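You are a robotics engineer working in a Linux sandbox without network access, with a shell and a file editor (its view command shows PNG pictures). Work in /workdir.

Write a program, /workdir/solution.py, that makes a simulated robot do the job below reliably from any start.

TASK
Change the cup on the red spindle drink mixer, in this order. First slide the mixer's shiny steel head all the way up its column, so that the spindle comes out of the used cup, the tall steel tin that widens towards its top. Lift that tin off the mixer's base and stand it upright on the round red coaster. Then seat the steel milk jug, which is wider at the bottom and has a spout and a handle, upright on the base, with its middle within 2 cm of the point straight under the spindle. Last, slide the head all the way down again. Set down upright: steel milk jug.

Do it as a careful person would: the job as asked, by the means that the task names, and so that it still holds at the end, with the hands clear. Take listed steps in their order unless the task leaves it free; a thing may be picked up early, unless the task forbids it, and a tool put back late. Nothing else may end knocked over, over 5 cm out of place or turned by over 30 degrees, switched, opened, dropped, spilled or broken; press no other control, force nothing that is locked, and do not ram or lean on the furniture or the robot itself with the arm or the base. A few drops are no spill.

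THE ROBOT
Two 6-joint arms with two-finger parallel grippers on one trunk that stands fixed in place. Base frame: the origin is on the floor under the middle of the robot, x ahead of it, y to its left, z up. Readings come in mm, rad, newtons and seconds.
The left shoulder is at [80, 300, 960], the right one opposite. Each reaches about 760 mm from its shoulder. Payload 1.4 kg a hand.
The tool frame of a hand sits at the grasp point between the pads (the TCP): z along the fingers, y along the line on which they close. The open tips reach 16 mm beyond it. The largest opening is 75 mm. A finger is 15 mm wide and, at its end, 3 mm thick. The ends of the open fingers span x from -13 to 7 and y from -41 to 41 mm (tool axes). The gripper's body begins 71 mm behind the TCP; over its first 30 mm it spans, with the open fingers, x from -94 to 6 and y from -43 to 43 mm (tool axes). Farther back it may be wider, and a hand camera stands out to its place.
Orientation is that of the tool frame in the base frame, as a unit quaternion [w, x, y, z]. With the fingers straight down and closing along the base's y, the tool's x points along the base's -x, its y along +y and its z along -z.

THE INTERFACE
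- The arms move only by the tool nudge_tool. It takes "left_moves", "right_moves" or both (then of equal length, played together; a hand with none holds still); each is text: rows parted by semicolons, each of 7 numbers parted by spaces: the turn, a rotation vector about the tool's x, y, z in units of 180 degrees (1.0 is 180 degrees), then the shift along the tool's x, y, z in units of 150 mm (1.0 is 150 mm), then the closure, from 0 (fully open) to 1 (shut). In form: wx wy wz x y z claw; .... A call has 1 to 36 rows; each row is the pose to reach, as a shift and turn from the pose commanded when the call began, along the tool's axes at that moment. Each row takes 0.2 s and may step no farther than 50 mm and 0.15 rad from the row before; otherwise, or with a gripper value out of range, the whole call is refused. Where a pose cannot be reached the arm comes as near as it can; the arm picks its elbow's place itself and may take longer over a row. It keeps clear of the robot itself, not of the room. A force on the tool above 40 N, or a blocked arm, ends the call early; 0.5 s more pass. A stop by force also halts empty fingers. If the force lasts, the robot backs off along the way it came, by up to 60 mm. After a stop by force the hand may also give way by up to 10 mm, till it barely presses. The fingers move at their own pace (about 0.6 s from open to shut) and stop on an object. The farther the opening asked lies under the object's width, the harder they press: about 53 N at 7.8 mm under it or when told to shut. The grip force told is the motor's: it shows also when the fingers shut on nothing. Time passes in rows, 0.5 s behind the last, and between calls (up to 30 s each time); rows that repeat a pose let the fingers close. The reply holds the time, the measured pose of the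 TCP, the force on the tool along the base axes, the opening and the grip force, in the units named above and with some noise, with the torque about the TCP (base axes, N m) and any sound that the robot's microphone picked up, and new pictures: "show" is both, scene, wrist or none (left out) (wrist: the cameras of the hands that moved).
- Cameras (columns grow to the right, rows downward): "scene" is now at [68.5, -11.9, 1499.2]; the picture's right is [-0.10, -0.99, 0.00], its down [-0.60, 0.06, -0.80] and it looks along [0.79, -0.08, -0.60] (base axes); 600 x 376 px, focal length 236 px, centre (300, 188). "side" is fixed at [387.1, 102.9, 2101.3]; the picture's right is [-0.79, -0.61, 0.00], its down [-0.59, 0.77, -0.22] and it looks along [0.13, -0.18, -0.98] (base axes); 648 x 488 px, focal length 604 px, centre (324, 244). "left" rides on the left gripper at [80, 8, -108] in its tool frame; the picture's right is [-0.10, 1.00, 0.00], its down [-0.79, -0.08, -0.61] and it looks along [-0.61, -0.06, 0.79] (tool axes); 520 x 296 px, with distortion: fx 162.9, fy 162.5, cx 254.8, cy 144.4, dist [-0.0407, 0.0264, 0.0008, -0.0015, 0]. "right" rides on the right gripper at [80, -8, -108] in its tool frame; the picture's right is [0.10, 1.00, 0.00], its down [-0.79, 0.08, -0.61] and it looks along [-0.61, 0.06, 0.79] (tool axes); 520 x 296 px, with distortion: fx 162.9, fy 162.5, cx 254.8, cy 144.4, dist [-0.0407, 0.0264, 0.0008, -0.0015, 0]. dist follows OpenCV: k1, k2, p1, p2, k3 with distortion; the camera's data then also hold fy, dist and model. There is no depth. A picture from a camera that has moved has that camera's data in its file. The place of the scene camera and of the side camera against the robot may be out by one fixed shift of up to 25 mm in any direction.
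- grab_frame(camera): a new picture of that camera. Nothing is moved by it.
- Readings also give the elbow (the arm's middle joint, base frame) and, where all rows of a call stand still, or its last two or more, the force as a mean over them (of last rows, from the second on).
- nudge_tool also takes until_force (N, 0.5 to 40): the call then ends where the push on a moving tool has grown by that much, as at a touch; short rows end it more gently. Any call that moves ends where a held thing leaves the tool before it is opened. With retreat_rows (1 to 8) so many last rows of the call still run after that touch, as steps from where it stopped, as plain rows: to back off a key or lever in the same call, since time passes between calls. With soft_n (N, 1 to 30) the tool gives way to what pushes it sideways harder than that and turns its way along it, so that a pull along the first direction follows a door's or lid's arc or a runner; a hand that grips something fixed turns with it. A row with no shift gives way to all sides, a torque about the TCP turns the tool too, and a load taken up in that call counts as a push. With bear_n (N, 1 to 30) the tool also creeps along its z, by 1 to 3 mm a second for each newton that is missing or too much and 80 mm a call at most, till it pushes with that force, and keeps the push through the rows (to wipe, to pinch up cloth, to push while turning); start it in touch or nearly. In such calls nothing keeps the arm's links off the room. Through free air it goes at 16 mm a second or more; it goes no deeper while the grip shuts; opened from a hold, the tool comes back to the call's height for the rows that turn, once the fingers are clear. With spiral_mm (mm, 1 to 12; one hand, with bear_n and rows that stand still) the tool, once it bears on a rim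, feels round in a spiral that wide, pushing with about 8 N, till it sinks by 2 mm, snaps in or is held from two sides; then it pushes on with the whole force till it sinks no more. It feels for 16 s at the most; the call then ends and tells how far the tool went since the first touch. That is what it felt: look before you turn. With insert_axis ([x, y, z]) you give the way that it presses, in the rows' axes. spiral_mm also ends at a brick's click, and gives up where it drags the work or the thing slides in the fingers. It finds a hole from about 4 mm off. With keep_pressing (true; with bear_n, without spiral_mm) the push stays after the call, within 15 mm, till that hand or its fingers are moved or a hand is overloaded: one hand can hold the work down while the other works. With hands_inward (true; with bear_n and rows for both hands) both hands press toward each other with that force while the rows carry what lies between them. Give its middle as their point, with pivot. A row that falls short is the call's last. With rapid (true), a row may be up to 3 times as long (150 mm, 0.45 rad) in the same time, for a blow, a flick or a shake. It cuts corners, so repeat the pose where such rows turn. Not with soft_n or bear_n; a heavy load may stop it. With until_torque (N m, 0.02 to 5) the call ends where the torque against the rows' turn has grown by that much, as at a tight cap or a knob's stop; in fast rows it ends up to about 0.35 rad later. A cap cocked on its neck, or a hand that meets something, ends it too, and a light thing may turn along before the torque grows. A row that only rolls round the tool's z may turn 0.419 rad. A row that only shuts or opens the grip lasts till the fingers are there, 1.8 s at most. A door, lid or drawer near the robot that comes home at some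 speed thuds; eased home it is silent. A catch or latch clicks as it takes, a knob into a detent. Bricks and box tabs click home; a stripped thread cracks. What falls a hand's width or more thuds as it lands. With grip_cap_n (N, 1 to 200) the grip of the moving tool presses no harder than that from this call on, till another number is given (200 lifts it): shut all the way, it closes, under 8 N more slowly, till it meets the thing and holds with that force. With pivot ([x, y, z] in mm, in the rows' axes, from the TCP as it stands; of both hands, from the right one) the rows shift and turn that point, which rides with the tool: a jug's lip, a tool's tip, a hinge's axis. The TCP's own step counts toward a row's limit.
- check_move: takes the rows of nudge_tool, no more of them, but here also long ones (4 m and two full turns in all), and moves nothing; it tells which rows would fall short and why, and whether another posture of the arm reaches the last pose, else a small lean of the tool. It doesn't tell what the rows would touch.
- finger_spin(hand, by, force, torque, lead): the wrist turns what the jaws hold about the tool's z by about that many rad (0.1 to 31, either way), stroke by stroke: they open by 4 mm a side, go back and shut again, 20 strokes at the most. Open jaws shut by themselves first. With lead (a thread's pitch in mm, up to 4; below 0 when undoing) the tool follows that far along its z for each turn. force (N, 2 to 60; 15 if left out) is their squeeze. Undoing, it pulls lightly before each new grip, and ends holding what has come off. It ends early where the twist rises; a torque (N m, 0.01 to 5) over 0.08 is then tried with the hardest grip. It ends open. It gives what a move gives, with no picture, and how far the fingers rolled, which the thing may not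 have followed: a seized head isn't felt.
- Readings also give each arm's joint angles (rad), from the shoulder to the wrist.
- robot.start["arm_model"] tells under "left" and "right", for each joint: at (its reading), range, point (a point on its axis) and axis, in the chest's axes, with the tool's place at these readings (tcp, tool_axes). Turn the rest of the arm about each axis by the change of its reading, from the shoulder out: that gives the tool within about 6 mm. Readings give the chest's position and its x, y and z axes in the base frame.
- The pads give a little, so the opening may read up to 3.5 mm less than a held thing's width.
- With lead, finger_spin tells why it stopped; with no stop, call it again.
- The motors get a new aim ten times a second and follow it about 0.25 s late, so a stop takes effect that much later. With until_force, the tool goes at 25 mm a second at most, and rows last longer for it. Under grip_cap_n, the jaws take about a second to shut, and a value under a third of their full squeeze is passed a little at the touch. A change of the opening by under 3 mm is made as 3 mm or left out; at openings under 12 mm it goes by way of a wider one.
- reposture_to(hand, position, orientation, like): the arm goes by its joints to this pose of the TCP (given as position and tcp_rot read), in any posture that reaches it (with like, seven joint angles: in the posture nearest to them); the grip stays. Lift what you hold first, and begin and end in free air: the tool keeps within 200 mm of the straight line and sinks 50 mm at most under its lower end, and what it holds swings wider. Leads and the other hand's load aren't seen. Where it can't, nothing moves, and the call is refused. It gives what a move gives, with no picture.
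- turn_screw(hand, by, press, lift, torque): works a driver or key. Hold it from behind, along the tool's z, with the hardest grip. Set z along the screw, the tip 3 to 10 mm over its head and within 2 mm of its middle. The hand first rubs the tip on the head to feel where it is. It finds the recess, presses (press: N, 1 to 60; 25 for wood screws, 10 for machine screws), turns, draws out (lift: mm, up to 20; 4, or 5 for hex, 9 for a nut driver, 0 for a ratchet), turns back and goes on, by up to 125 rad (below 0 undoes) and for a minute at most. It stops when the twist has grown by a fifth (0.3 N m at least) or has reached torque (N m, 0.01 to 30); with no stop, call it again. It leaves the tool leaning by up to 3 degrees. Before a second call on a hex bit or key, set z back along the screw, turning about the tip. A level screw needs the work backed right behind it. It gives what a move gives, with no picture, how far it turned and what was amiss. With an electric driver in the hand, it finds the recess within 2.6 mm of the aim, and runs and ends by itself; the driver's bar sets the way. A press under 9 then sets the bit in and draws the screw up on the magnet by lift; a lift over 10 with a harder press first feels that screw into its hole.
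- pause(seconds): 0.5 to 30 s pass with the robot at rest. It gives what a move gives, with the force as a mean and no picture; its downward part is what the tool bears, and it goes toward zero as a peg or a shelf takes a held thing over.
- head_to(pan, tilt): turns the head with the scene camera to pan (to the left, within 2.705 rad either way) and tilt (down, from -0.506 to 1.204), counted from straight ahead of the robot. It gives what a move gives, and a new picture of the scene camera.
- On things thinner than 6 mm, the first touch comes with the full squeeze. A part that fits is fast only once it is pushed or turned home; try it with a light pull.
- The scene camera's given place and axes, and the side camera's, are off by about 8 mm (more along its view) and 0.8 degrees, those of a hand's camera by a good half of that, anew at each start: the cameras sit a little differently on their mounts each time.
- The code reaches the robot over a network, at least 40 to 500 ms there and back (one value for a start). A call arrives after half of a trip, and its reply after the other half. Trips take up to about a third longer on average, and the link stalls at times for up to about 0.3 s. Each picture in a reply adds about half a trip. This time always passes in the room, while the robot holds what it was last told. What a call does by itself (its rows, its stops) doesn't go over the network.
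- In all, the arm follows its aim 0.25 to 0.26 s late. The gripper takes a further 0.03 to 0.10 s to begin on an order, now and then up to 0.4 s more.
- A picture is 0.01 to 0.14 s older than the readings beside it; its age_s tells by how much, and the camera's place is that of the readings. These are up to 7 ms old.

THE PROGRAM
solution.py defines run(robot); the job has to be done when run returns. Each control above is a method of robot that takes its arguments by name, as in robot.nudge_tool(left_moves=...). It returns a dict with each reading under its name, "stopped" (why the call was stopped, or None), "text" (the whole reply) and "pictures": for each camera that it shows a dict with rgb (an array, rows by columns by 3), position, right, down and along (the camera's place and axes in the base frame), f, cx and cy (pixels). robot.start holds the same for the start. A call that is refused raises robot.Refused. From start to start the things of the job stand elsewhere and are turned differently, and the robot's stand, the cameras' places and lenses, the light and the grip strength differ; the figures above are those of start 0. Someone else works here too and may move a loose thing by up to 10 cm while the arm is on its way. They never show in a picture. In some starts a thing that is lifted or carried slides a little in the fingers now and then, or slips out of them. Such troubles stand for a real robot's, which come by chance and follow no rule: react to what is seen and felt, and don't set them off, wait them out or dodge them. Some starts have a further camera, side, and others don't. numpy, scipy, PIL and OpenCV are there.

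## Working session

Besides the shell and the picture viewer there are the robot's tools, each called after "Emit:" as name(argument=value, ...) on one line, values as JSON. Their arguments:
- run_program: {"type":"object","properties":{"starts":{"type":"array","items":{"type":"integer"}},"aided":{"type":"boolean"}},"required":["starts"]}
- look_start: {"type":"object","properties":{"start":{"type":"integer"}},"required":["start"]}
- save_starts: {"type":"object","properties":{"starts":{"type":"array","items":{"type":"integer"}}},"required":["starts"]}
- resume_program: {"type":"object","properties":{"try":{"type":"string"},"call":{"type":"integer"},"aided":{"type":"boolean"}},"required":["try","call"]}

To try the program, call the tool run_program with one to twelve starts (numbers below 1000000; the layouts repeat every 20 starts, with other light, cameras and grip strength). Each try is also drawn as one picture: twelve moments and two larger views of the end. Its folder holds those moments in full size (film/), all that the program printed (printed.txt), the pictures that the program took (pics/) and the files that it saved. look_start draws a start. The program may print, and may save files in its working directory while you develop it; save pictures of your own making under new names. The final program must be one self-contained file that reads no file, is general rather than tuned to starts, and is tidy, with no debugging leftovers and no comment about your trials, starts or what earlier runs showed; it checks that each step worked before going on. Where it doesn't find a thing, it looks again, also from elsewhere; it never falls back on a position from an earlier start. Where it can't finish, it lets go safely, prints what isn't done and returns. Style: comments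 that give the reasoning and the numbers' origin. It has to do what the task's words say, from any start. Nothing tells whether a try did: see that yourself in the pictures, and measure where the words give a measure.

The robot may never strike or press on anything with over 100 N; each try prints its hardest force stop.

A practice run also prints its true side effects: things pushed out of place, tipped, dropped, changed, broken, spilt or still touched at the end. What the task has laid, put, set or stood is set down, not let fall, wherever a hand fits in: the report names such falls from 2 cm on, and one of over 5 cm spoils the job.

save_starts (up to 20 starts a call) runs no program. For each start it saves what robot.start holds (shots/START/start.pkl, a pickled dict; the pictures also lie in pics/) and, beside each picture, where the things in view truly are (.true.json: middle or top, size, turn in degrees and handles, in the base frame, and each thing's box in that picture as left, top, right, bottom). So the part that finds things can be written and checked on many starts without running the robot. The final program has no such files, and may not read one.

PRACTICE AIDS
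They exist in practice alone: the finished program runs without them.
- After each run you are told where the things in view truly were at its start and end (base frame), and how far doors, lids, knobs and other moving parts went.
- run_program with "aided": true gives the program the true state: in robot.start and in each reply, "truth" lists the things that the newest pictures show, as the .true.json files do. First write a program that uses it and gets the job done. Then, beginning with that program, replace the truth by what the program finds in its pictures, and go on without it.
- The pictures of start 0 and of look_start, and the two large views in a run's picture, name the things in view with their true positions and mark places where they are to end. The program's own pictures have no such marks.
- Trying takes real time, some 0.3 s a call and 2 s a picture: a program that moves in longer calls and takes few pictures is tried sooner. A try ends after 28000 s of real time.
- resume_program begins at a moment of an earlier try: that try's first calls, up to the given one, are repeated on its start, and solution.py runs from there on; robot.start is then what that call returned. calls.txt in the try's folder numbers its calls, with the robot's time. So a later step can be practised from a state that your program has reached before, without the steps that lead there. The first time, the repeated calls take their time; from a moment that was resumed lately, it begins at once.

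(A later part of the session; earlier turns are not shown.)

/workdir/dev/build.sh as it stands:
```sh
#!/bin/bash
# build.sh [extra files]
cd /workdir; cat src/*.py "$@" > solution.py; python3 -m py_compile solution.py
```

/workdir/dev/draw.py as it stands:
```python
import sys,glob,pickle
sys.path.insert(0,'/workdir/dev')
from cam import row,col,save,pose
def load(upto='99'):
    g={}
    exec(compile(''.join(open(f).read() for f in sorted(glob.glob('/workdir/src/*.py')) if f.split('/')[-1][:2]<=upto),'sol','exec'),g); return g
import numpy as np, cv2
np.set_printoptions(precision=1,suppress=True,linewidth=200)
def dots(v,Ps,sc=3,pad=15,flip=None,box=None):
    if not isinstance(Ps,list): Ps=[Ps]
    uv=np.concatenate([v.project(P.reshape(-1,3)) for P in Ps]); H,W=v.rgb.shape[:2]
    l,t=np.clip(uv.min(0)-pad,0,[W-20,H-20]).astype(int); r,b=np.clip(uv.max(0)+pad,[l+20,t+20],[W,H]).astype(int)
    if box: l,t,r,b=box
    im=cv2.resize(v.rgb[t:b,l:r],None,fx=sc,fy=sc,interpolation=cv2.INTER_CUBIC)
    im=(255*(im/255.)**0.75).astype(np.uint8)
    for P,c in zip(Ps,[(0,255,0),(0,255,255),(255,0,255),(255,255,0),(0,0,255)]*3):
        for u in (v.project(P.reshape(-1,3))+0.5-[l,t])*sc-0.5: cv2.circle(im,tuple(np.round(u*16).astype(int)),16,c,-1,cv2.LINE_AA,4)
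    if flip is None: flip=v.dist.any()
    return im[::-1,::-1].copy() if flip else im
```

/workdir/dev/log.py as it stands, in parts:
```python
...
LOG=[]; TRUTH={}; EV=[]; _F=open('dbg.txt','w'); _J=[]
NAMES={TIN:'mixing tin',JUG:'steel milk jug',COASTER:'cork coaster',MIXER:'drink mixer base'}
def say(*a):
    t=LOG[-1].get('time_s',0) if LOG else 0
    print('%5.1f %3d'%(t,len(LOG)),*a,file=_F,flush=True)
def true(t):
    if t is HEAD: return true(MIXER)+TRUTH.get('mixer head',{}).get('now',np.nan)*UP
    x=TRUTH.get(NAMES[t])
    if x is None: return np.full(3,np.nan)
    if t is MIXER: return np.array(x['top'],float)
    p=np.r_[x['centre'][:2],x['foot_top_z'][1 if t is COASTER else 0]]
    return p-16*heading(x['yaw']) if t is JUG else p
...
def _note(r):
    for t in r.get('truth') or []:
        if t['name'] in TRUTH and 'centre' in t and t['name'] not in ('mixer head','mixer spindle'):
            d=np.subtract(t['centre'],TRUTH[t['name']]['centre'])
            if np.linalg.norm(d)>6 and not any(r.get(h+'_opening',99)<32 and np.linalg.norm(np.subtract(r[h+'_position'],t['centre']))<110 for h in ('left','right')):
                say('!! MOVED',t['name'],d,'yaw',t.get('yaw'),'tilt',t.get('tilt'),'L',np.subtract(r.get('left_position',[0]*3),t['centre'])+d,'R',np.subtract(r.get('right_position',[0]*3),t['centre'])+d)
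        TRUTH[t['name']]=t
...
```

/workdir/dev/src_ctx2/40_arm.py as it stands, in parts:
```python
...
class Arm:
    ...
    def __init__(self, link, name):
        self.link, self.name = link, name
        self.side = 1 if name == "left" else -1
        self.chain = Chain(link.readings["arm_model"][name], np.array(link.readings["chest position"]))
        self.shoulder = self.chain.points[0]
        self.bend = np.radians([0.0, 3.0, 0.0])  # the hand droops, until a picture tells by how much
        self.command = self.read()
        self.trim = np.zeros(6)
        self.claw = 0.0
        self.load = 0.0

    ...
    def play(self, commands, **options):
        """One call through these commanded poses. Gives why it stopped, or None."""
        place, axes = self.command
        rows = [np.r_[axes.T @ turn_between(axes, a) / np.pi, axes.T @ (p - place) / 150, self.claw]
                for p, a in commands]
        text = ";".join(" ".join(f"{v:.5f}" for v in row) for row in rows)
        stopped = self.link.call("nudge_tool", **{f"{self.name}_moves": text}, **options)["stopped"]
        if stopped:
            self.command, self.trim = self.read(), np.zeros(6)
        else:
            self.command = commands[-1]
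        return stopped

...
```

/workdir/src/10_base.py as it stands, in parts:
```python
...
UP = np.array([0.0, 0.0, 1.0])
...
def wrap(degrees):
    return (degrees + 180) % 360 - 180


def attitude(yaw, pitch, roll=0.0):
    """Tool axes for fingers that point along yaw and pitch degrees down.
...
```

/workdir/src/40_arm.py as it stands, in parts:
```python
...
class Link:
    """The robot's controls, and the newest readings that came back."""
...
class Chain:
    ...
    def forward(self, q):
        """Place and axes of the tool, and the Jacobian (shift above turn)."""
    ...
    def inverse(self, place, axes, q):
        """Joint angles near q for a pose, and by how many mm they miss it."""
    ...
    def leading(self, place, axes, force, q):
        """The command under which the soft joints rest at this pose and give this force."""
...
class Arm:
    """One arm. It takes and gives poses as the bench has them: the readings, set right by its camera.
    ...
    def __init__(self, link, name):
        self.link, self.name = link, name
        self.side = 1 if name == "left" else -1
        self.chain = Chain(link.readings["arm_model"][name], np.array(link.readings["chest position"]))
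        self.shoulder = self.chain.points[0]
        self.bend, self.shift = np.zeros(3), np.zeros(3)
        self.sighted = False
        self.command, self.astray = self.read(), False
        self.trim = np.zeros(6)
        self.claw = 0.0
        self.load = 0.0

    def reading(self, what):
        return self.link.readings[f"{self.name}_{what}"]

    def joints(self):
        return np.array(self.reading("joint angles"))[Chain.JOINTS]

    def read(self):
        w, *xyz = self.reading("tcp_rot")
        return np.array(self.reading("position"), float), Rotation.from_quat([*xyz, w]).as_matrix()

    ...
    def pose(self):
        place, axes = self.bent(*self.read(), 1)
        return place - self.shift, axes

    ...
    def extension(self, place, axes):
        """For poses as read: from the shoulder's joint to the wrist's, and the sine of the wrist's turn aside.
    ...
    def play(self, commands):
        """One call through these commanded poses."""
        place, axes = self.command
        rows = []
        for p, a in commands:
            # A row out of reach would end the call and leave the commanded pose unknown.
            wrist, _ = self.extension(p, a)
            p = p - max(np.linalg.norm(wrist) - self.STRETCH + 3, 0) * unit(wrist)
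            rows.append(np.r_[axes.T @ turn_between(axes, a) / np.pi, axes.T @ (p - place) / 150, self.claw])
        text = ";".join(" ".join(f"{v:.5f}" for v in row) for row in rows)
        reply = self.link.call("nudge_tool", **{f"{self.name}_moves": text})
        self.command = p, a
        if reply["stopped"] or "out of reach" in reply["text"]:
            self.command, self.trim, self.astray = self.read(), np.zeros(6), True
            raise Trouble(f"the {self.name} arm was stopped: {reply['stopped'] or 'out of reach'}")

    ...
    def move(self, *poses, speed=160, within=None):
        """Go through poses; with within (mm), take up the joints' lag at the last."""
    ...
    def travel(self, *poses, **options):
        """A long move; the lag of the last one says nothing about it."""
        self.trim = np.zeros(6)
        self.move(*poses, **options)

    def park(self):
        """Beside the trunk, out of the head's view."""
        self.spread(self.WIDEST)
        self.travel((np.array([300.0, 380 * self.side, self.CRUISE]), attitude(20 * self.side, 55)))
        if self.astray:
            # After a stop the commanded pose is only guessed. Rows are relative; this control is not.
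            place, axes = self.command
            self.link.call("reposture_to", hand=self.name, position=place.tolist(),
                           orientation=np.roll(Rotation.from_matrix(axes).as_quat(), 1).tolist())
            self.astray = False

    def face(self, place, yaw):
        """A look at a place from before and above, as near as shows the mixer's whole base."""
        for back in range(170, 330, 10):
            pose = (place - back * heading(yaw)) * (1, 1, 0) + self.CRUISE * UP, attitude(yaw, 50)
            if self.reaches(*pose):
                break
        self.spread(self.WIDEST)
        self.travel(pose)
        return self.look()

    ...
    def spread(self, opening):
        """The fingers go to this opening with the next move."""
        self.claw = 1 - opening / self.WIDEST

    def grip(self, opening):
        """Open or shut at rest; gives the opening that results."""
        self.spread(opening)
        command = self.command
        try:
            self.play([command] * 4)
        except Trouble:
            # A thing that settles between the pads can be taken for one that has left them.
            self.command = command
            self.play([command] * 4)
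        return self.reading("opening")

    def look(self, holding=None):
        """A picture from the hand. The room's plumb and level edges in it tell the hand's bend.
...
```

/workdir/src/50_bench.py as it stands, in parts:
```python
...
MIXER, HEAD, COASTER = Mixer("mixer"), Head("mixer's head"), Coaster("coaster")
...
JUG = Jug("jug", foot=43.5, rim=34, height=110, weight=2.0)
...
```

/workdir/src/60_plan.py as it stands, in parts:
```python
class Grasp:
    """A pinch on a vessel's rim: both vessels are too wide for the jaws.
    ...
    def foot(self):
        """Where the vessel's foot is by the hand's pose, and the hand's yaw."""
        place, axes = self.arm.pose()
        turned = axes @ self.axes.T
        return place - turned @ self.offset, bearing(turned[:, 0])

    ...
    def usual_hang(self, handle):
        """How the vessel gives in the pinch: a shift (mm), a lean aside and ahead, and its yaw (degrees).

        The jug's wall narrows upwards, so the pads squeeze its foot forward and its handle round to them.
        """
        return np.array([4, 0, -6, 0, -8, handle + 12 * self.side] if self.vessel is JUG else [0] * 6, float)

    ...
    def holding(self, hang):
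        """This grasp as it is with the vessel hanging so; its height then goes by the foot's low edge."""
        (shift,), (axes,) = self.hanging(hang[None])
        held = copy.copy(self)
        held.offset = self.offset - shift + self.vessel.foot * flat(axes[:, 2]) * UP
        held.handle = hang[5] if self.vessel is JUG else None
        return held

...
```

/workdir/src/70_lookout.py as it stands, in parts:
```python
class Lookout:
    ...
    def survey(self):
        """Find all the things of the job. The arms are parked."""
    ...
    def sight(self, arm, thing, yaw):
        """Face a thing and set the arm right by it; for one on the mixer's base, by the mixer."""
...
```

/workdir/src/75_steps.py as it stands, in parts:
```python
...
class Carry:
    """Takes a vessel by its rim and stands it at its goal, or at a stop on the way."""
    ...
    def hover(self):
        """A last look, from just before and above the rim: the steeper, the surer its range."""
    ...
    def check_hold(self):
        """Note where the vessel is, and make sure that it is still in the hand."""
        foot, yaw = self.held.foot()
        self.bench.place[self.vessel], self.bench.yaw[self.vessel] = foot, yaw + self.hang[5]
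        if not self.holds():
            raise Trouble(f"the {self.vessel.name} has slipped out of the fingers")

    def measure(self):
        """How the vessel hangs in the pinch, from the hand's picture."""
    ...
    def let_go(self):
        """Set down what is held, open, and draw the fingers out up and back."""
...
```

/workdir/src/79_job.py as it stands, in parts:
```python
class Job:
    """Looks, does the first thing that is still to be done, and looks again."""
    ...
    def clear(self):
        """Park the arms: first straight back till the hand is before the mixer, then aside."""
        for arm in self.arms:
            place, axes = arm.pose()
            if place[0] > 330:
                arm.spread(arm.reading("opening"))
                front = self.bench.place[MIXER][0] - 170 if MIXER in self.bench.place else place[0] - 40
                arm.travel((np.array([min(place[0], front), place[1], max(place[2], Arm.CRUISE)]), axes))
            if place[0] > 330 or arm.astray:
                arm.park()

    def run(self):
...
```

```bash
cd /workdir; sed -i "s/if t\['name'\] in TRUTH and 'centre' in t and t\['name'\] not in ('mixer head','mixer spindle'):/if t['name'] in TRUTH and t['name'] in ('mixing tin','steel milk jug','cork coaster','drink mixer'):/" dev/log.py; grep -v "MOVED lime\|MOVED rocks" runs/014_start40/dbg.txt | awk '$1>267 && $1<446' | cut -c1-170 | grep -v " disp "
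```

```text
267.4  81   HANG [ 0.5 -3.2  0.5  0.8 -0.5  0. ] bend [-1.4  6.4  1.4] handle 21 T[531. -94. 937.] tilt 1 yaw -9.0
272.1  83   check_hold foot [535.6 -94.4 913.4] op 6.5 trim [ 0.3 -2.2  2.5] T[534. -95. 911.] tilt 2 yaw -10.0
272.1  83   AIM [535. -95. 900.] true goal [617. 191. 905.]
273.3  84   check_hold foot [535.4 -94.7 908.5] op 6.5 trim [ 0.3 -2.2  2.5] T[534. -95. 906.] tilt 2 yaw -10.0
274.5  85   check_hold foot [535.2 -95.5 903.4] op 6.5 trim [ 0.3 -2.2  2.5] T[534. -95. 901.] tilt 2 yaw -10.0
275.7  86   check_hold foot [536.8 -93.7 901.6] op 6.5 trim [ 0.3 -2.2  2.5] T[535. -95. 899.] tilt 2 yaw -10.0
278.7  88   grip 28.0 28.6 0.1 T[537. -93. 900.] tilt 0 yaw -10.0 T[518.  72. 900.] tilt 0 yaw 0.0
281.6  89   let_go foot [ 482.5 -113.   951.6] op 28.6 trim [0. 0. 0.] T[537. -93. 900.] tilt 0 yaw -10.0
283.5  91   find tin 45 [552.6 -92.6 900. ] yaw 0 0.43 err [6.3 1.3 0. ] T[537. -93. 900.] tilt 0 yaw -10.0
289.3  94 SURVEY frame [ 9.2 -0.8  0. ] yaw -0.5 lift 120 tin [552.6 -92.6] e[6.3 1.3] jug [523.   73.5] e[-4.2  2.3] coaster [625.5 194. ] e[-0.7  3.8] jugyaw 0 off 295.
289.3  94 PLAN tin left 1 25 -20.0 None -10.0
299.6  96   align left shift [-18.3  11.4   1.4] bend [ 2.   1.  -1.1] true shift [-2.7 11.8  1.4]
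303.0  98   align left shift [-5.1  5.6 -4.7] bend [ 1.9 -0.4 -1. ] true shift [ 3.4  8.6 -4.7]
306.5 100   align left shift [-17.6  14.9   1.8] bend [ 2.2  1.2 -1. ] true shift [-2.  15.3  1.8]
309.4 102   align left shift [-17.2  14.   -1.3] bend [ 2.2  1.2 -0.6] true shift [-1.6 14.5 -1.3]
309.4 102   hover foot [493.1 -58.2 970. ] op 75.0 trim [0. 0. 0.] T[537. -93. 900.] tilt 0 yaw -10.0
322.1 110   grip 0 7.4 53.0 T[544. -90. 899.] tilt 3 yaw -5.0 T[518.  72. 900.] tilt 0 yaw 0.0
324.2 111   check_hold foot [536.  -85.6 908.3] op 7.4 trim [ -2.8   2.3 -11.6] T[536. -82. 901.] tilt 1 yaw -5.0
324.2 112   HANG [ 1.5  2.2 -7.   1.2 -2.   0. ] bend [ 2.4  1.1 -0.5] handle -20 T[536. -82. 901.] tilt 1 yaw -5.0
331.3 114   check_hold foot [638.2  -3.4 947.2] op 7.4 trim [ 1.2 -0.8 -5.4] T[635.  -6. 951.] tilt 1 yaw -5.0
338.8 117   check_hold foot [654.   99.8 920.8] op 7.4 trim [-3.1 -1.3  8.6] T[660.  95. 926.] tilt 3 yaw -25.0
345.9 120   check_hold foot [616.6 195.4 925.7] op 7.4 trim [-1.5 -1.   7.8] T[625. 191. 929.] tilt 2 yaw 5.0
347.2 122   HANG [ 0.5  4.2 -8.5  0.2 -1.5  0. ] bend [2.1 0.1 0. ] handle -9 T[625. 191. 929.] tilt 2 yaw 5.0
355.3 127   check_hold foot [615.9 193.6 917.6] op 7.4 trim [ 1.9 -1.6 -4.6] T[623. 189. 919.] tilt 2 yaw 5.0
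355.3 127   AIM [616.3 194.8 905. ] true goal [617. 191. 905.]
356.5 128   check_hold foot [616.3 194.  913.3] op 7.4 trim [ 1.9 -1.6 -4.6] T[623. 189. 915.] tilt 1 yaw 5.0
357.7 129   check_hold foot [615.2 194.2 908. ] op 7.4 trim [ 1.9 -1.6 -4.6] T[622. 189. 910.] tilt 1 yaw 5.0
358.9 130   check_hold foot [616.7 194.4 903.2] op 7.4 trim [ 1.9 -1.6 -4.6] T[623. 189. 904.] tilt 1 yaw 5.0
360.1 131   check_hold foot [620.4 194.4 903.4] op 7.4 trim [ 1.9 -1.6 -4.6] T[626. 188. 904.] tilt 2 yaw 5.0
363.2 133   grip 28.0 28.4 0.1 T[628. 188. 905.] tilt 0 yaw 10.0 T[518.  72. 900.] tilt 0 yaw 0.0
366.0 134   let_go foot [563.7 204.9 947.7] op 28.4 trim [0. 0. 0.] T[628. 188. 905.] tilt 0 yaw 10.0
368.0 136   find tin 45 [620.6 193.1 905. ] yaw 0 0.33 err [-16.6   5.9   0. ] T[628. 188. 905.] tilt 0 yaw 10.0
373.4 139   find tin 0 [640.  192.5 905. ] yaw 0 0.25 err [2.8 5.3 0. ] T[628. 188. 905.] tilt 0 yaw 10.0
373.4 139 SURVEY frame [ 9.2 -0.8  0. ] yaw -0.5 lift 120 tin [620.6 193.1] e[-16.6   5.9] jug [523.   73.5] e[-4.2  2.3] coaster [625.5 194. ] e[-0.7  3.8] jugyaw 0 off 
373.4 139 PLAN jug right -1 25 40.0 None 10.0
391.0 141   align right shift [-26.7  -9.7  11.8] bend [-1.7  5.6  1.4] true shift [-21.7  -8.2  11.8]
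394.3 143   align right shift [-34.9  -6.7   9.6] bend [-1.3  5.7  1.7] true shift [-25.7  -7.6   9.6]
397.2 145   align right shift [-25.6 -10.   12. ] bend [-1.8  5.4  1.5] true shift [-20.6  -8.5  12. ]
400.1 147   align right shift [-27.6 -10.2  11.8] bend [-1.9  5.4  1.9] true shift [-22.6  -8.7  11.8]
400.1 147   hover foot [456.   38.6 974.6] op 74.6 trim [0. 0. 0.] T[518.  72. 900.] tilt 0 yaw 0.0
411.0 153   grip 0 5.3 53.3 T[628. 188. 905.] tilt 0 yaw 10.0 T[526.   70.6 900. ] tilt 1 yaw -2.0
413.1 154 !! MOVED steel milk jug [ 7. -7. -1.] yaw -15.0 tilt 0 L [-242.6  313.6  152.9] R [ -5.3 -16.4 112.6]
413.1 154 !! call nudge_tool stopped in row 7 (right hand): the held thing left the tool; the commanded pose is now the measured one []
413.1 154 !! TROUBLE in pinch the right arm was stopped: stopped in row 7 (right hand): the held thing left the tool; the commanded pose is now the measured one
416.0 156   grip 28.0 28.0 0.2 T[628. 188. 905.] tilt 0 yaw 10.0 T[533.5  67.1 900. ] tilt 0 yaw -15.0
418.9 157   let_go foot [492.4  55.4 964.7] op 28.0 trim [0. 0. 0.] T[533.5  67.1 900. ] tilt 0 yaw -15.0
425.1 160 !! call reposture_to None []
426.4 161   find tin 0 [640.  192.5 905. ] yaw 0 0.26 err [2.8 5.3 0. ] T[628. 188. 905.] tilt 0 yaw 10.0
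426.4 161   find jug 0 [538.5  69.  900. ] yaw -28 0.43 err [-4.3  2.7  0. ] T[533.5  67.1 900. ] tilt 0 yaw -15.0
426.4 161 SURVEY frame [ 9.2 -0.8  0. ] yaw -0.5 lift 120 tin [620.6 193.1] e[-16.6   5.9] jug [523.   73.5] e[-19.8   7.2] coaster [625.5 194. ] e[-0.7  3.8] jugyaw 0 of
426.4 161 PLAN jug right -1 25 40.0 None 10.0
442.2 163   find jug 110 [539.  71. 900.] yaw -16 0.33 err [-3.8  4.7  0. ] T[533.5  67.1 900. ] tilt 0 yaw -15.0
442.2 163   align right shift [-12.1 -12.6  11.6] bend [-1.7  5.4  1.8] true shift [-22.7  -6.2  11.6]
445.7 165   align right shift [-34.1  -4.3   9.8] bend [-1.3  5.6  2.1] true shift [-24.9  -5.1   9.8]
```

```bash
cd /workdir; python3 - <<'EOF'
import pickle,glob
n=0
for f in sorted(glob.glob('/workdir/runs/012_*/log.pkl')):
    L=pickle.load(open(f,'rb'))
    t=[l[:500] for r in L for l in r['text'].split('\n') if 'out of reach' in l]
    if t: print(f[-16:],t[0]); n+=1
    if n>1: break
EOF
grep -v "MOVED lime\|MOVED rocks" runs/014_start42/dbg.txt | cut -c1-150 | grep "stroke\|HANG\|PLAN\|grip\|find\|END\|!!\|AIM"; cat > dev/b4.py <<'EOF'
from draw import *
g=load('59'); globals().update({k:v for k,v in g.items() if not k.startswith('__')})
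L=pickle.load(open('runs/014_start36/log.pkl','rb')); S=pickle.load(open('shots/16/start.pkl','rb'))
class R: start=S
link=Link(R); arm=Arm(link,'right')
link.readings=L[19]; p,A=arm.read(); q=arm.joints(); print(p,np.degrees(np.arcsin(A[2,2])),np.round(q,2),np.linalg.norm(arm.extension(p,A)[0]))
np.set_printoptions(precision=2)
for F in (18,20):
    c=arm.chain.leading(p+6*UP,A,F*UP,q); print(F,c[0],np.linalg.norm(arm.extension(*c)[0]),arm.chain.inverse(*c,q))
print(np.linalg.svd(arm.chain.forward(q)[2]/np.array([1000,1000,1000,1,1,1])[:,None])[1]); print([(r['right_contact_force']) for r in L[13:22]])
EOF
python3 dev/b4.py
```

```text
_start20/log.pkl left hand out of reach, approached as far as the arm can: row 4 (row 4: the arm is stretched; short by 6.0 mm and 0.035 rad)
_start34/log.pkl right hand out of reach, approached as far as the arm can: row 1 (row 1: the arm can't take that pose from this posture; short by 0.0 mm and 0.07 rad)
  9.3   5   find tin 0 [ 632.5 -173.   920. ] yaw 0 0.37 err [ 3.7 -0.9  0. ] T[ 620. -190.  920.] tilt 0 yaw 0.0
  9.3   5   find jug 0 [543.   30.5 900. ] yaw 1 0.44 err [-0.8 -0.4  0. ] T[535.  13. 900.] tilt 0 yaw 0.0
  9.3   5   find coaster 0 [502.5 161.  905. ] yaw 0 0.39 err [0.7 0.1 0. ] T[493. 143. 905.] tilt 0 yaw 9.0
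 32.6  14   grip 0 9.8 51.6 T[ 620. -190.  920.] tilt 0 yaw 0.0 T[535.  13. 900.] tilt 0 yaw 0.0
 41.8  16   stroke z 1289.9 47.8 mixer [ 620. -190.  920.] 0 -90.0
 49.9  17   stroke z 1334.9 92.9 mixer [ 620. -190.  920.] 0 -90.0
 58.0  18   stroke z 1340.2 98.4 mixer [ 620. -190.  920.] 0 -90.0
 66.0  19   stroke z 1345.0 103.1 mixer [ 620. -190.  920.] 0 -90.0
 74.0  20   stroke z 1349.2 107.4 mixer [ 620. -190.  920.] 0 -90.0
 82.0  21   stroke z 1355.8 114.3 mixer [ 620. -190.  920.] 0 -90.0
 90.1  22   stroke z 1361.8 120.0 mixer [ 620. -190.  920.] 0 -90.0
 98.1  23   stroke z 1361.8 120.0 mixer [ 620. -190.  920.] 0 -90.0
106.1  24   stroke z 1362.2 120.0 mixer [ 620. -190.  920.] 0 -90.0
109.2  26   grip 45 44.7 0.0 T[ 620. -190.  920.] tilt 0 yaw 0.0 T[535.  13. 900.] tilt 0 yaw 0.0
122.5  32   find coaster 110 [485. 146. 905.] yaw 0 0.45 err [-16.8 -14.9   0. ] T[493. 143. 905.] tilt 0 yaw 9.0
126.9  34 PLAN tin right -1 25 10.0 None 40.0
133.1  36   find tin 45 [ 628.5 -172.   920. ] yaw 0 0.42 err [-0.3  0.1  0. ] T[ 620. -190.  920.] tilt 0 yaw 0.0
140.1  40   find tin 45 [ 628.  -172.5  920. ] yaw 0 0.41 err [-0.8 -0.4  0. ] T[ 620. -190.  920.] tilt 0 yaw 0.0
151.2  47   grip 0 7.5 50.8 T[ 628. -190.  919.] tilt 2 yaw -11.0 T[535.  13. 900.] tilt 0 yaw 0.0
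153.1  49   HANG [ 5.  -2.2  5.   2.5 -2.   0. ] bend [-3.5  3.5  1.4] handle 11 T[ 629. -189.  942.] tilt 2 yaw -10.0
181.4  62   HANG [ 7.5 -0.8 -1.   2.  -2.   0. ] bend [-3.6  5.   2.1] handle 40 T[497. 145. 912.] tilt 2 yaw 19.0
188.7  67   AIM [493.7 143.1 905. ] true goal [493. 143. 905.]
196.3  73   grip 28.0 27.5 0.1 T[503. 147. 905.] tilt 0 yaw 18.0 T[535.  13. 900.] tilt 0 yaw 0.0
201.1  76   find tin 45 [514.3 167.1 905. ] yaw 0 0.32 err [2.5 2.2 0. ] T[503. 147. 905.] tilt 0 yaw 18.0
208.0  79 PLAN jug right -1 25 30.0 None 0.0
244.1  93   grip 0 8.5 51.2 T[503. 147. 905.] tilt 0 yaw 18.0 T[554.3  17.3 897. ] tilt 8 yaw -12.0
246.3  95   HANG [ 12.5   2.2  -0.5  -0.8 -13.  -33. ] bend [-3.3  5.   2.2] handle -3 T[559.5  20.1 905. ] tilt 12 yaw -15.0
264.2 103   HANG [ 15.5   3.2   0.   -0.2 -13.5 -43. ] bend [-2.4  5.6  1.6] handle -44 T[ 594.7 -184.7  935. ] tilt 13 yaw -45.0
272.3 106   AIM [ 614.1 -184.5  920. ] true goal [ 620. -190.  920.]
278.8 111   grip 28.0 27.9 0.0 T[503. 147. 905.] tilt 0 yaw 18.0 T[ 607.6 -195.1  920. ] tilt 0 yaw -54.0
283.5 114   find jug 45 [ 617.7 -176.2  920. ] yaw -56 0.36 err [1.3 0.9 0. ] T[ 607.6 -195.1  920. ] tilt 0 yaw -54.0
289.9 117 PLAN jug right -1 25 -20.0 None 0.0
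299.9 119   find jug 45 [ 616.2 -175.2  920. ] yaw -54 0.37 err [-0.2  1.9  0. ] T[ 607.6 -195.1  920. ] tilt 0 yaw -54.0
305.2 123   find jug 45 [ 616.2 -175.2  920. ] yaw -54 0.32 err [-0.2  1.9  0. ] T[ 607.6 -195.1  920. ] tilt 0 yaw -54.0
308.3 125   find jug 110 [ 642.7 -173.7  920. ] yaw -7 0.38 err [26.3  3.4  0. ] T[ 607.6 -195.1  920. ] tilt 0 yaw -54.0
320.2 133   grip 0 5.2 51.2 T[503. 147. 905.] tilt 0 yaw 18.0 T[ 631.4 -195.4  919. ] tilt 3 yaw -77.0
322.4 135   HANG [  6.5  -0.5  -3.5  -1.2  -6.  -52. ] bend [-1.9  6.2  1.4] handle -70 T[ 623.1 -193.5  919. ] tilt 1 yaw -76.0
334.4 141   HANG [ 11.5   0.8  -6.5   2.5  -5.5 -62. ] bend [-2.5  6.   1.8] handle -62 T[ 618.5 -184.4  937. ] tilt 2 yaw -58.0
342.0 144   AIM [ 616.2 -182.9  920. ] true goal [ 620. -190.  920.]
350.7 151   grip 28.0 28.1 0.1 T[503. 147. 905.] tilt 0 yaw 18.0 T[ 616.8 -187.3  920. ] tilt 0 yaw -59.0
355.5 154   find jug 45 [ 626.1 -167.2  920. ] yaw -62 0.40 err [0.5 2.1 0. ] T[ 616.8 -187.3  920. ] tilt 0 yaw -59.0
381.3 167   grip 0 9.6 50.6 T[503. 147. 905.] tilt 0 yaw 18.0 T[ 616.8 -187.3  920. ] tilt 0 yaw -59.0
390.4 169   stroke z 1297.3 54.4 mixer [ 620. -190.  920.] 0 -90.0
398.5 170   stroke z 1243.8 0.9 mixer [ 620. -190.  920.] 0 -90.0
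406.5 171   stroke z 1242.2 -0.0 mixer [ 620. -190.  920.] 0 -90.0
414.5 172   stroke z 1242.4 -0.0 mixer [ 620. -190.  920.] 0 -90.0
422.6 173   stroke z 1242.4 -0.0 mixer [ 620. -190.  920.] 0 -90.0
425.5 175   grip 45 44.7 0.0 T[503. 147. 905.] tilt 0 yaw 18.0 T[ 616.8 -187.3  920. ] tilt 0 yaw -59.0
434.6 179 END tin [10.  4.] jug axis [-3.2  2.7] box [  5. -11.] worst 12.1 head -0.0 cpu 66
[ 648.7 -239.9 1349.9] 6.352412343187381 [0.  0.4 0.9 0.1 1.6 1.6] 489.83339514661265
18 [ 511.18 -247.11 1559.75] 501.34370879084236 (array([ 0.04,  0.32,  0.72, -0.25,  1.63,  1.68]), 0.009527452720220474)
20 [ 489.53 -248.2  1577.83] 502.04334911447654 (array([ 0.04,  0.3 ,  0.71, -0.29,  1.63,  1.69]), 0.02170845466752152)
[1.92 1.52 1.   0.32 0.28 0.07]
[[0.3, 0.6, 1.4], [-2.2, 0.6, -2.1], [-7.1, 0.3, -6.2], [-5.7, -0.9, -5.3], [-5.1, -0.2, -5.2], [-0.3, -0.8, 0.3], [0.5, 0.9, 1.2], [-8.2, -0.5, -7.3], [-1.0, -0.1, -1.1]]
```

```bash
cd /workdir; python3 - <<'EOF'
p='/workdir/src/40_arm.py'; s=open(p).read()
s=s.replace('''        self.command, self.astray = self.read(), False
''','''        self.command = self.read()
''')
s=s.replace("self.command, self.trim, self.astray = self.read(), np.zeros(6), True","self.command, self.trim = self.read(), np.zeros(6)")
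a=s.index("        if self.astray:"); b=s.index("    def face(self")
s=s[:a]+"\n"+s[b:]
s=s.replace("self.claw = 1 - opening / self.WIDEST","self.claw = max(1 - opening / self.WIDEST, 0)")
s=s.replace('''        command = self.command
        try:
            self.play([command] * 4)
        except Trouble:
            # A thing that settles between the pads can be taken for one that has left them.
            self.command = command
            self.play([command] * 4)
''','''        try:
            self.play([self.command] * 4)
        except Trouble:
            # A thing that settles between the pads can be taken for one that has left them.
            self.play([self.command] * 4)
''')
open(p,'w').write(s)
p='/workdir/src/79_job.py'; s=open(p).read()
s=s.replace('''                arm.spread(arm.reading("opening"))
''','').replace('''            if place[0] > 330 or arm.astray:
                arm.park()
''','''                arm.park()
''')
open(p,'w').write(s)
EOF
cat > dev/e7.py <<'EOF'
def _run(robot):
    j=Job(robot); b=j.bench; lo=j.lookout; link=lo.link
    for arm in j.arms: arm.travel((arm.pose()[0] + (-40, 0, 150), attitude(0, 75))); arm.park()
    lo.survey(); m=b.place[MIXER]-true(MIXER); arm=j.arms[1]
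    home=true(JUG)+m; rng=np.random.default_rng(int(abs(home[0]*1000+home[1]*77)))
    cap=[200]; c0=link.call
    def capped(control,**a):
        if control=='nudge_tool' and cap[0]: a['grip_cap_n']=cap[0]; cap[0]=0
        return c0(control,**a)
    link.call=capped
    R=[]
    def state(): return dict(p=true(JUG)+m,yaw=TRUTH[NAMES[JUG]]['yaw'],tilt=TRUTH[NAMES[JUG]]['tilt'],op=arm.reading('opening'),f=arm.reading('gripper_force'),pose=arm.pose(),i=len(LOG))
    lo.sight(arm,JUG,30)
    for k in range(NTRIALS):
        if TRUTH[NAMES[JUG]]['tilt']>20: break
        b.place[JUG]=true(JUG)+m; b.yaw[JUG]=TRUTH[NAMES[JUG]]['yaw']
        par=draw_params(rng)
        c=Carry.__new__(Carry); c.lookout,c.bench,c.vessel,c.goal=lo,b,JUG,MIXER
        c.grasp=g=Grasp(arm,JUG,-1,par['pitch']); g.offset=g.offset+(par['fwd'],0,-par['dz']); g.depth+=par['dz']
        c.yaw=yaw=float(np.clip(b.yaw[JUG]+rng.uniform(12,30),10,50)); c.arm,c.held,c.hang=arm,g,None
        t=dict(par,k=k,yaw=yaw); R.append(t); say('TRIAL',k,par,yaw); foot=b.place[JUG]
        try:
            c.hover(); t['start']=state()
            arm.spread(28)
            arm.move(g.pose(foot,yaw,back=22,up=g.depth+10),within=2.5,speed=60)
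            arm.move(g.pose(foot,yaw),within=2.5,speed=40); arm.look(); t['on']=state(); t['on_ev']=len(EV)-1
            cap[0]=par['cap']; arm.grip(0); arm.play([arm.command]*3); t['shut']=state()
            c.hang=g.usual_hang(wrap(b.yaw[JUG]-yaw)); c.held,arm.load=g.holding(c.hang),JUG.weight
            arm.move(g.pose(foot+27*UP,yaw),speed=40,within=6); t['lift']=state(); c.check_hold()
            y2=float(np.clip(yaw+rng.uniform(-8,12)-t['lift']['yaw'],15,58))
            arm.move(c.held.pose(home+20*UP+(0,-70,0),yaw-10),c.held.pose(home+20*UP,y2),speed=80,within=7); t['carry']=state(); c.check_hold()
            c.measure(); t['hang']=c.hang; t['hang_ev']=len(EV)-1; t['y2']=y2
            arm.move(c.held.pose(home+12*UP,y2),within=2.5,speed=50); t['above']=state(); t['pred']=c.held.foot()[0]; c.check_hold()
        except Trouble as e:
            t['trouble']=str(e); t['lost']=state()
        try: c.let_go()
        except Trouble as e: t['trouble2']=str(e)
        cap[0]=200; t['end']=state(); t['home']=home
        p,A=arm.pose(); arm.spread(75); arm.travel((p+30*UP,A))
        pickle.dump(R,open('trials.pkl','wb'))
EOF
cat > dev/e7a.py <<'EOF'
NTRIALS=18
def draw_params(rng): return dict(pitch=25,fwd=round(rng.uniform(-17,1)),dz=round(rng.uniform(-4,7)),cap=int(rng.choice([200,22])))
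EOF
dev/build.sh dev/log.py dev/e7.py dev/e7a.py
```

```text
(no output)
```

Emit:
run_program(starts=[40,42,43,46,49,57], aided=true)

```text
start 40: the program ran to its end; ended at 770 s after 448 calls; force stops 0; side effects: none; picture: runs/015_start40/film.png
truly, at the start (base frame, mm): mixer head middle [684.0, -140.0, 1215.0], slid to -0.0 (shut 0.0, open 120.0); mixing tin middle [670.0, -140.0, 985.0], turned 0.0 degrees; cork coaster middle [617.0, 191.0, 902.0], turned 111.0 degrees; steel milk jug middle [534.0, 72.0, 955.0], turned 0.0 degrees; drink mixer base top [670.0, -140.0, 920.0], turned -90.0 degrees; mixer spindle middle [670.0, -140.0, 1038.0], turned to 0.0 degrees (shut 0.0, open 360.0); rocks glass middle [780.0, 260.0, 943.0], turned 0.0 degrees; garnish drawer middle [692.0, 74.0, 751.0], slid to 0.0 (shut 0.0, open 400.0); drink mixer middle [705.0, -140.0, 1116.0], turned -90.0 degrees; lime half middle [795.0, 125.0, 926.0], turned 0.0 degrees; rocks glass middle [800.0, 480.0, 943.0], turned 0.0 degrees
truly, at the end (base frame, mm): mixer head middle [684.0, -140.0, 1215.0], slid to -0.0 (shut 0.0, open 120.0); mixing tin middle [670.0, -140.0, 985.0], turned 0.0 degrees; cork coaster middle [617.0, 191.0, 902.0], turned 111.0 degrees; steel milk jug middle [535.0, 52.0, 955.0], turned -17.0 degrees; drink mixer base top [670.0, -140.0, 920.0], turned -90.0 degrees; mixer spindle middle [670.0, -140.0, 1038.0], turned to 0.0 degrees (shut 0.0, open 360.0); drink mixer middle [705.0, -140.0, 1116.0], turned -90.0 degrees; lime half middle [795.0, 50.0, 926.0], turned 0.0 degrees; lime half middle [795.0, 125.0, 926.0], turned 0.0 degrees; garnish board middle [820.0, 90.0, 906.0], turned 3.0 degrees; garnish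 drawer middle [692.0, 74.0, 751.0], slid to 0.0 (shut 0.0, open 400.0); lime half middle [853.0, 50.0, 926.0], turned 0.0 degrees; rocks glass middle [780.0, 260.0, 943.0], turned 0.0 degrees; lemon half middle [853.0, 125.0, 926.0], turned 0.0 degrees
truly, parts that move: mixer head slides from 0 (shut) to 120 (open) mm: -0 at the start, -0 to -0 on the way, -0 at the end; mixer spindle turns from 0 (shut) to 360 (open) degrees: 0 at the start, 0 to 0 on the way, 0 at the end; garnish drawer slides from 0 (shut) to 400 (open) mm: 0 at the start, 0 to 0 on the way, 0 at the end; mixer speed knob turns from 0 (shut) to 120 (open) degrees: 0 at the start, 0 to 0 on the way, 0 at the end

start 42: the program ran to its end; ended at 852 s after 526 calls; force stops 0; side effects: none; picture: runs/015_start42/film.png
truly, at the start (base frame, mm): mixer head middle [634.0, -190.0, 1215.0], slid to -0.0 (shut 0.0, open 120.0); mixing tin middle [620.0, -190.0, 985.0], turned 0.0 degrees; cork coaster middle [493.0, 143.0, 902.0], turned 9.0 degrees; steel milk jug middle [551.0, 13.0, 955.0], turned 0.0 degrees; drink mixer base top [620.0, -190.0, 920.0], turned -90.0 degrees; mixer spindle middle [620.0, -190.0, 1038.0], turned to 0.0 degrees (shut 0.0, open 360.0); drink mixer middle [655.0, -190.0, 1116.0], turned -90.0 degrees; rocks glass middle [730.0, 210.0, 943.0], turned 0.0 degrees
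truly, at the end (base frame, mm): mixer head middle [634.0, -190.0, 1215.0], slid to -0.0 (shut 0.0, open 120.0); mixing tin middle [620.0, -190.0, 985.0], turned 0.0 degrees; cork coaster middle [493.0, 143.0, 902.0], turned 9.0 degrees; steel milk jug middle [552.0, 6.0, 955.0], turned -7.0 degrees; drink mixer base top [620.0, -190.0, 920.0], turned -90.0 degrees; mixer spindle middle [620.0, -190.0, 1038.0], turned to 0.0 degrees (shut 0.0, open 360.0); drink mixer middle [655.0, -190.0, 1116.0], turned -90.0 degrees; lime half middle [745.0, 0.0, 926.0], turned 0.0 degrees; lime half middle [745.0, 75.0, 926.0], turned 0.0 degrees; garnish board middle [770.0, 40.0, 906.0], turned 3.0 degrees; lime half middle [803.0, 0.0, 926.0], turned 0.0 degrees; garnish drawer middle [642.0, 24.0, 751.0], slid to 0.0 (shut 0.0, open 400.0); lemon half middle [803.0, 75.0, 926.0], turned 0.0 degrees; rocks glass middle [730.0, 210.0, 943.0], turned 0.0 degrees; drink mixer cord middle [850.0, -258.0, 929.0]
truly, parts that move: mixer head slides from 0 (shut) to 120 (open) mm: -0 at the start, -0 to -0 on the way, -0 at the end; mixer spindle turns from 0 (shut) to 360 (open) degrees: 0 at the start, 0 to 0 on the way, 0 at the end; garnish drawer slides from 0 (shut) to 400 (open) mm: 0 at the start, 0 to 0 on the way, 0 at the end; mixer speed knob turns from 0 (shut) to 120 (open) degrees: 0 at the start, 0 to 0 on the way, 0 at the end

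start 43: the program ran to its end; ended at 771 s after 519 calls; force stops 0; side effects: none; picture: runs/015_start43/film.png
truly, at the start (base frame, mm): mixer head middle [684.0, -240.0, 1215.0], slid to -0.0 (shut 0.0, open 120.0); mixing tin middle [670.0, -240.0, 985.0], turned 0.0 degrees; cork coaster middle [535.0, 252.0, 902.0], turned -80.0 degrees; steel milk jug middle [594.0, 44.0, 955.0], turned 0.0 degrees; drink mixer base top [670.0, -240.0, 920.0], turned -90.0 degrees; mixer spindle middle [670.0, -240.0, 1038.0], turned to 0.0 degrees (shut 0.0, open 360.0); mixer speed knob middle [760.0, -295.0, 933.0], turned to 0.0 degrees (shut 0.0, open 120.0); drink mixer middle [705.0, -240.0, 1116.0], turned -90.0 degrees; rocks glass middle [780.0, 160.0, 943.0], turned 0.0 degrees; rocks glass middle [800.0, 380.0, 943.0], turned 0.0 degrees; garnish drawer middle [692.0, -26.0, 751.0], slid to 0.0 (shut 0.0, open 400.0)
truly, at the end (base frame, mm): mixer head middle [684.0, -240.0, 1215.0], slid to -0.0 (shut 0.0, open 120.0); mixing tin middle [670.0, -240.0, 985.0], turned 0.0 degrees; cork coaster middle [535.0, 252.0, 902.0], turned -80.0 degrees; steel milk jug middle [591.0, 42.0, 955.0], turned 2.0 degrees; drink mixer base top [670.0, -240.0, 920.0], turned -90.0 degrees; mixer spindle middle [670.0, -240.0, 1038.0], turned to 0.0 degrees (shut 0.0, open 360.0); lime half middle [795.0, -50.0, 926.0], turned 0.0 degrees; lime half middle [795.0, 25.0, 926.0], turned 0.0 degrees; drink mixer middle [705.0, -240.0, 1116.0], turned -90.0 degrees; garnish board middle [820.0, -10.0, 906.0], turned 3.0 degrees; rocks glass middle [780.0, 160.0, 943.0], turned 0.0 degrees; lime half middle [853.0, -50.0, 926.0], turned 0.0 degrees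; lemon half middle [853.0, 25.0, 926.0], turned 0.0 degrees; garnish drawer middle [692.0, -26.0, 751.0], slid to 0.0 (shut 0.0, open 400.0); mixer speed knob middle [760.0, -295.0, 933.0], turned to 0.0 degrees (shut 0.0, open 120.0)
truly, parts that move: mixer head slides from 0 (shut) to 120 (open) mm: -0 at the start, -0 to -0 on the way, -0 at the end; mixer spindle turns from 0 (shut) to 360 (open) degrees: 0 at the start, 0 to 0 on the way, 0 at the end; mixer speed knob turns from 0 (shut) to 120 (open) degrees: 0 at the start, 0 to 0 on the way, 0 at the end; garnish drawer slides from 0 (shut) to 400 (open) mm: 0 at the start, 0 to 0 on the way, 0 at the end; press ram slides from 0 (shut) to 75 (open) mm: -0 at the start, -0 to -0 on the way, -0 at the end

start 46: the program ran to its end; ended at 857 s after 505 calls; force stops 0; side effects: none; picture: runs/015_start46/film.png
truly, at the start (base frame, mm): mixer head middle [684.0, -190.0, 1215.0], slid to -0.0 (shut 0.0, open 120.0); mixing tin middle [670.0, -190.0, 985.0], turned 0.0 degrees; cork coaster middle [558.0, 318.0, 902.0], turned -104.0 degrees; steel milk jug middle [564.0, 10.0, 955.0], turned 0.0 degrees; drink mixer base top [670.0, -190.0, 920.0], turned -90.0 degrees; mixer spindle middle [670.0, -190.0, 1038.0], turned to 0.0 degrees (shut 0.0, open 360.0); drink mixer middle [705.0, -190.0, 1116.0], turned -90.0 degrees; rocks glass middle [780.0, 210.0, 943.0], turned 0.0 degrees; garnish drawer middle [692.0, 24.0, 751.0], slid to 0.0 (shut 0.0, open 400.0); rocks glass middle [800.0, 430.0, 943.0], turned 0.0 degrees
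truly, at the end (base frame, mm): mixer head middle [684.0, -190.0, 1215.0], slid to -0.0 (shut 0.0, open 120.0); mixing tin middle [670.0, -190.0, 985.0], turned 0.0 degrees; cork coaster middle [558.0, 318.0, 902.0], turned -104.0 degrees; steel milk jug middle [556.0, 6.0, 955.0], turned -6.0 degrees; drink mixer base top [670.0, -190.0, 920.0], turned -90.0 degrees; mixer spindle middle [670.0, -190.0, 1038.0], turned to 0.0 degrees (shut 0.0, open 360.0); drink mixer middle [705.0, -190.0, 1116.0], turned -90.0 degrees; lime half middle [795.0, 0.0, 926.0], turned 0.0 degrees; lime half middle [795.0, 75.0, 926.0], turned 0.0 degrees; garnish board middle [820.0, 40.0, 906.0], turned 3.0 degrees; garnish drawer middle [692.0, 24.0, 751.0], slid to 0.0 (shut 0.0, open 400.0); lime half middle [853.0, 0.0, 926.0], turned 0.0 degrees; rocks glass middle [780.0, 210.0, 943.0], turned 0.0 degrees; lemon half middle [853.0, 75.0, 926.0], turned 0.0 degrees
truly, parts that move: mixer head slides from 0 (shut) to 120 (open) mm: -0 at the start, -0 to -0 on the way, -0 at the end; mixer spindle turns from 0 (shut) to 360 (open) degrees: 0 at the start, 0 to 0 on the way, 0 at the end; garnish drawer slides from 0 (shut) to 400 (open) mm: 0 at the start, 0 to 0 on the way, 0 at the end; mixer speed knob turns from 0 (shut) to 120 (open) degrees: 0 at the start, 0 to 0 on the way, 0 at the end

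start 49: the program ran to its end; ended at 712 s after 456 calls; force stops 0; side effects: none; picture: runs/015_start49/film.png
truly, at the start (base frame, mm): mixer head middle [684.0, -240.0, 1215.0], slid to -0.0 (shut 0.0, open 120.0); mixing tin middle [670.0, -240.0, 985.0], turned 0.0 degrees; cork coaster middle [664.0, 266.0, 902.0], turned -95.0 degrees; steel milk jug middle [577.0, -35.0, 955.0], turned 0.0 degrees; drink mixer base top [670.0, -240.0, 920.0], turned -90.0 degrees; mixer spindle middle [670.0, -240.0, 1038.0], turned to 0.0 degrees (shut 0.0, open 360.0); mixer speed knob middle [760.0, -295.0, 933.0], turned to 0.0 degrees (shut 0.0, open 120.0); drink mixer middle [705.0, -240.0, 1116.0], turned -90.0 degrees; rocks glass middle [780.0, 160.0, 943.0], turned 0.0 degrees; rocks glass middle [800.0, 380.0, 943.0], turned 0.0 degrees; garnish drawer middle [692.0, -26.0, 751.0], slid to 0.0 (shut 0.0, open 400.0)
truly, at the end (base frame, mm): mixer head middle [684.0, -240.0, 1215.0], slid to -0.0 (shut 0.0, open 120.0); mixing tin middle [670.0, -240.0, 985.0], turned 0.0 degrees; cork coaster middle [664.0, 266.0, 902.0], turned -95.0 degrees; steel milk jug middle [573.0, -36.0, 955.0], turned -4.0 degrees; drink mixer base top [670.0, -240.0, 920.0], turned -90.0 degrees; mixer spindle middle [670.0, -240.0, 1038.0], turned to 0.0 degrees (shut 0.0, open 360.0); drink mixer middle [705.0, -240.0, 1116.0], turned -90.0 degrees; lime half middle [795.0, -50.0, 926.0], turned 0.0 degrees; lime half middle [795.0, 25.0, 926.0], turned 0.0 degrees; mixer speed knob middle [760.0, -295.0, 933.0], turned to 0.0 degrees (shut 0.0, open 120.0); garnish board middle [820.0, -10.0, 906.0], turned 3.0 degrees; garnish drawer middle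 [692.0, -26.0, 751.0], slid to 0.0 (shut 0.0, open 400.0); lime half middle [853.0, -50.0, 926.0], turned 0.0 degrees; rocks glass middle [780.0, 160.0, 943.0], turned 0.0 degrees; lemon half middle [853.0, 25.0, 926.0], turned 0.0 degrees
truly, parts that move: mixer head slides from 0 (shut) to 120 (open) mm: -0 at the start, -0 to -0 on the way, -0 at the end; mixer spindle turns from 0 (shut) to 360 (open) degrees: 0 at the start, 0 to 0 on the way, 0 at the end; mixer speed knob turns from 0 (shut) to 120 (open) degrees: 0 at the start, 0 to 0 on the way, 0 at the end; garnish drawer slides from 0 (shut) to 400 (open) mm: 0 at the start, 0 to 0 on the way, 0 at the end

start 57: the program ran to its end; ended at 836 s after 497 calls; force stops 0; side effects: drink mixer plug tipped; picture: runs/015_start57/film.png
truly, at the start (base frame, mm): mixer head middle [634.0, -190.0, 1215.0], slid to -0.0 (shut 0.0, open 120.0); mixing tin middle [620.0, -190.0, 985.0], turned 0.0 degrees; cork coaster middle [518.0, 156.0, 902.0], turned 23.0 degrees; steel milk jug middle [601.0, -30.0, 955.0], turned 0.0 degrees; drink mixer base top [620.0, -190.0, 920.0], turned -90.0 degrees; mixer spindle middle [620.0, -190.0, 1038.0], turned to 0.0 degrees (shut 0.0, open 360.0); mixer speed knob middle [710.0, -245.0, 933.0], turned to 0.0 degrees (shut 0.0, open 120.0); drink mixer middle [655.0, -190.0, 1116.0], turned -90.0 degrees; rocks glass middle [730.0, 210.0, 943.0], turned 0.0 degrees
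truly, at the end (base frame, mm): mixer head middle [613.0, -231.0, 1215.0], slid to -0.0 (shut 0.0, open 120.0); mixing tin middle [600.0, -235.0, 985.0], turned 16.0 degrees; cork coaster middle [518.0, 156.0, 902.0], turned 23.0 degrees; steel milk jug middle [612.0, -47.0, 955.0], turned -11.0 degrees; drink mixer base top [599.0, -235.0, 920.0], turned -73.0 degrees; mixer spindle middle [599.0, -235.0, 1038.0], turned to 0.3 degrees (shut 0.0, open 360.0); drink mixer middle [633.0, -224.0, 1116.0], turned -73.0 degrees; mixer speed knob middle [701.0, -261.0, 933.0], turned to 0.0 degrees (shut 0.0, open 120.0); lime half middle [761.0, 1.0, 926.0], turned 0.0 degrees; lime half middle [761.0, 76.0, 926.0], turned 0.0 degrees; lime half middle [819.0, 1.0, 926.0], turned 0.0 degrees; garnish board middle [787.0, 41.0, 906.0], turned 3.0 degrees; drink mixer cord middle [837.0, -234.0, 931.0]; lemon half middle [818.0, 76.0, 926.0], turned 0.0 degrees; garnish drawer middle [642.0, 24.0, 751.0], slid to 0.0 (shut 0.0, open 400.0); drink mixer plug middle [867.0, -275.0, 916.0], turned 6.0 degrees
truly, parts that move: mixer head slides from 0 (shut) to 120 (open) mm: -0 at the start, -0 to 2.8 on the way, -0 at the end; mixer spindle turns from 0 (shut) to 360 (open) degrees: 0 at the start, 0 to 0.3 on the way, 0.3 at the end; mixer speed knob turns from 0 (shut) to 120 (open) degrees: 0 at the start, 0 to 0 on the way, 0 at the end; garnish drawer slides from 0 (shut) to 400 (open) mm: 0 at the start, 0 to 0 on the way, 0 at the end
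```

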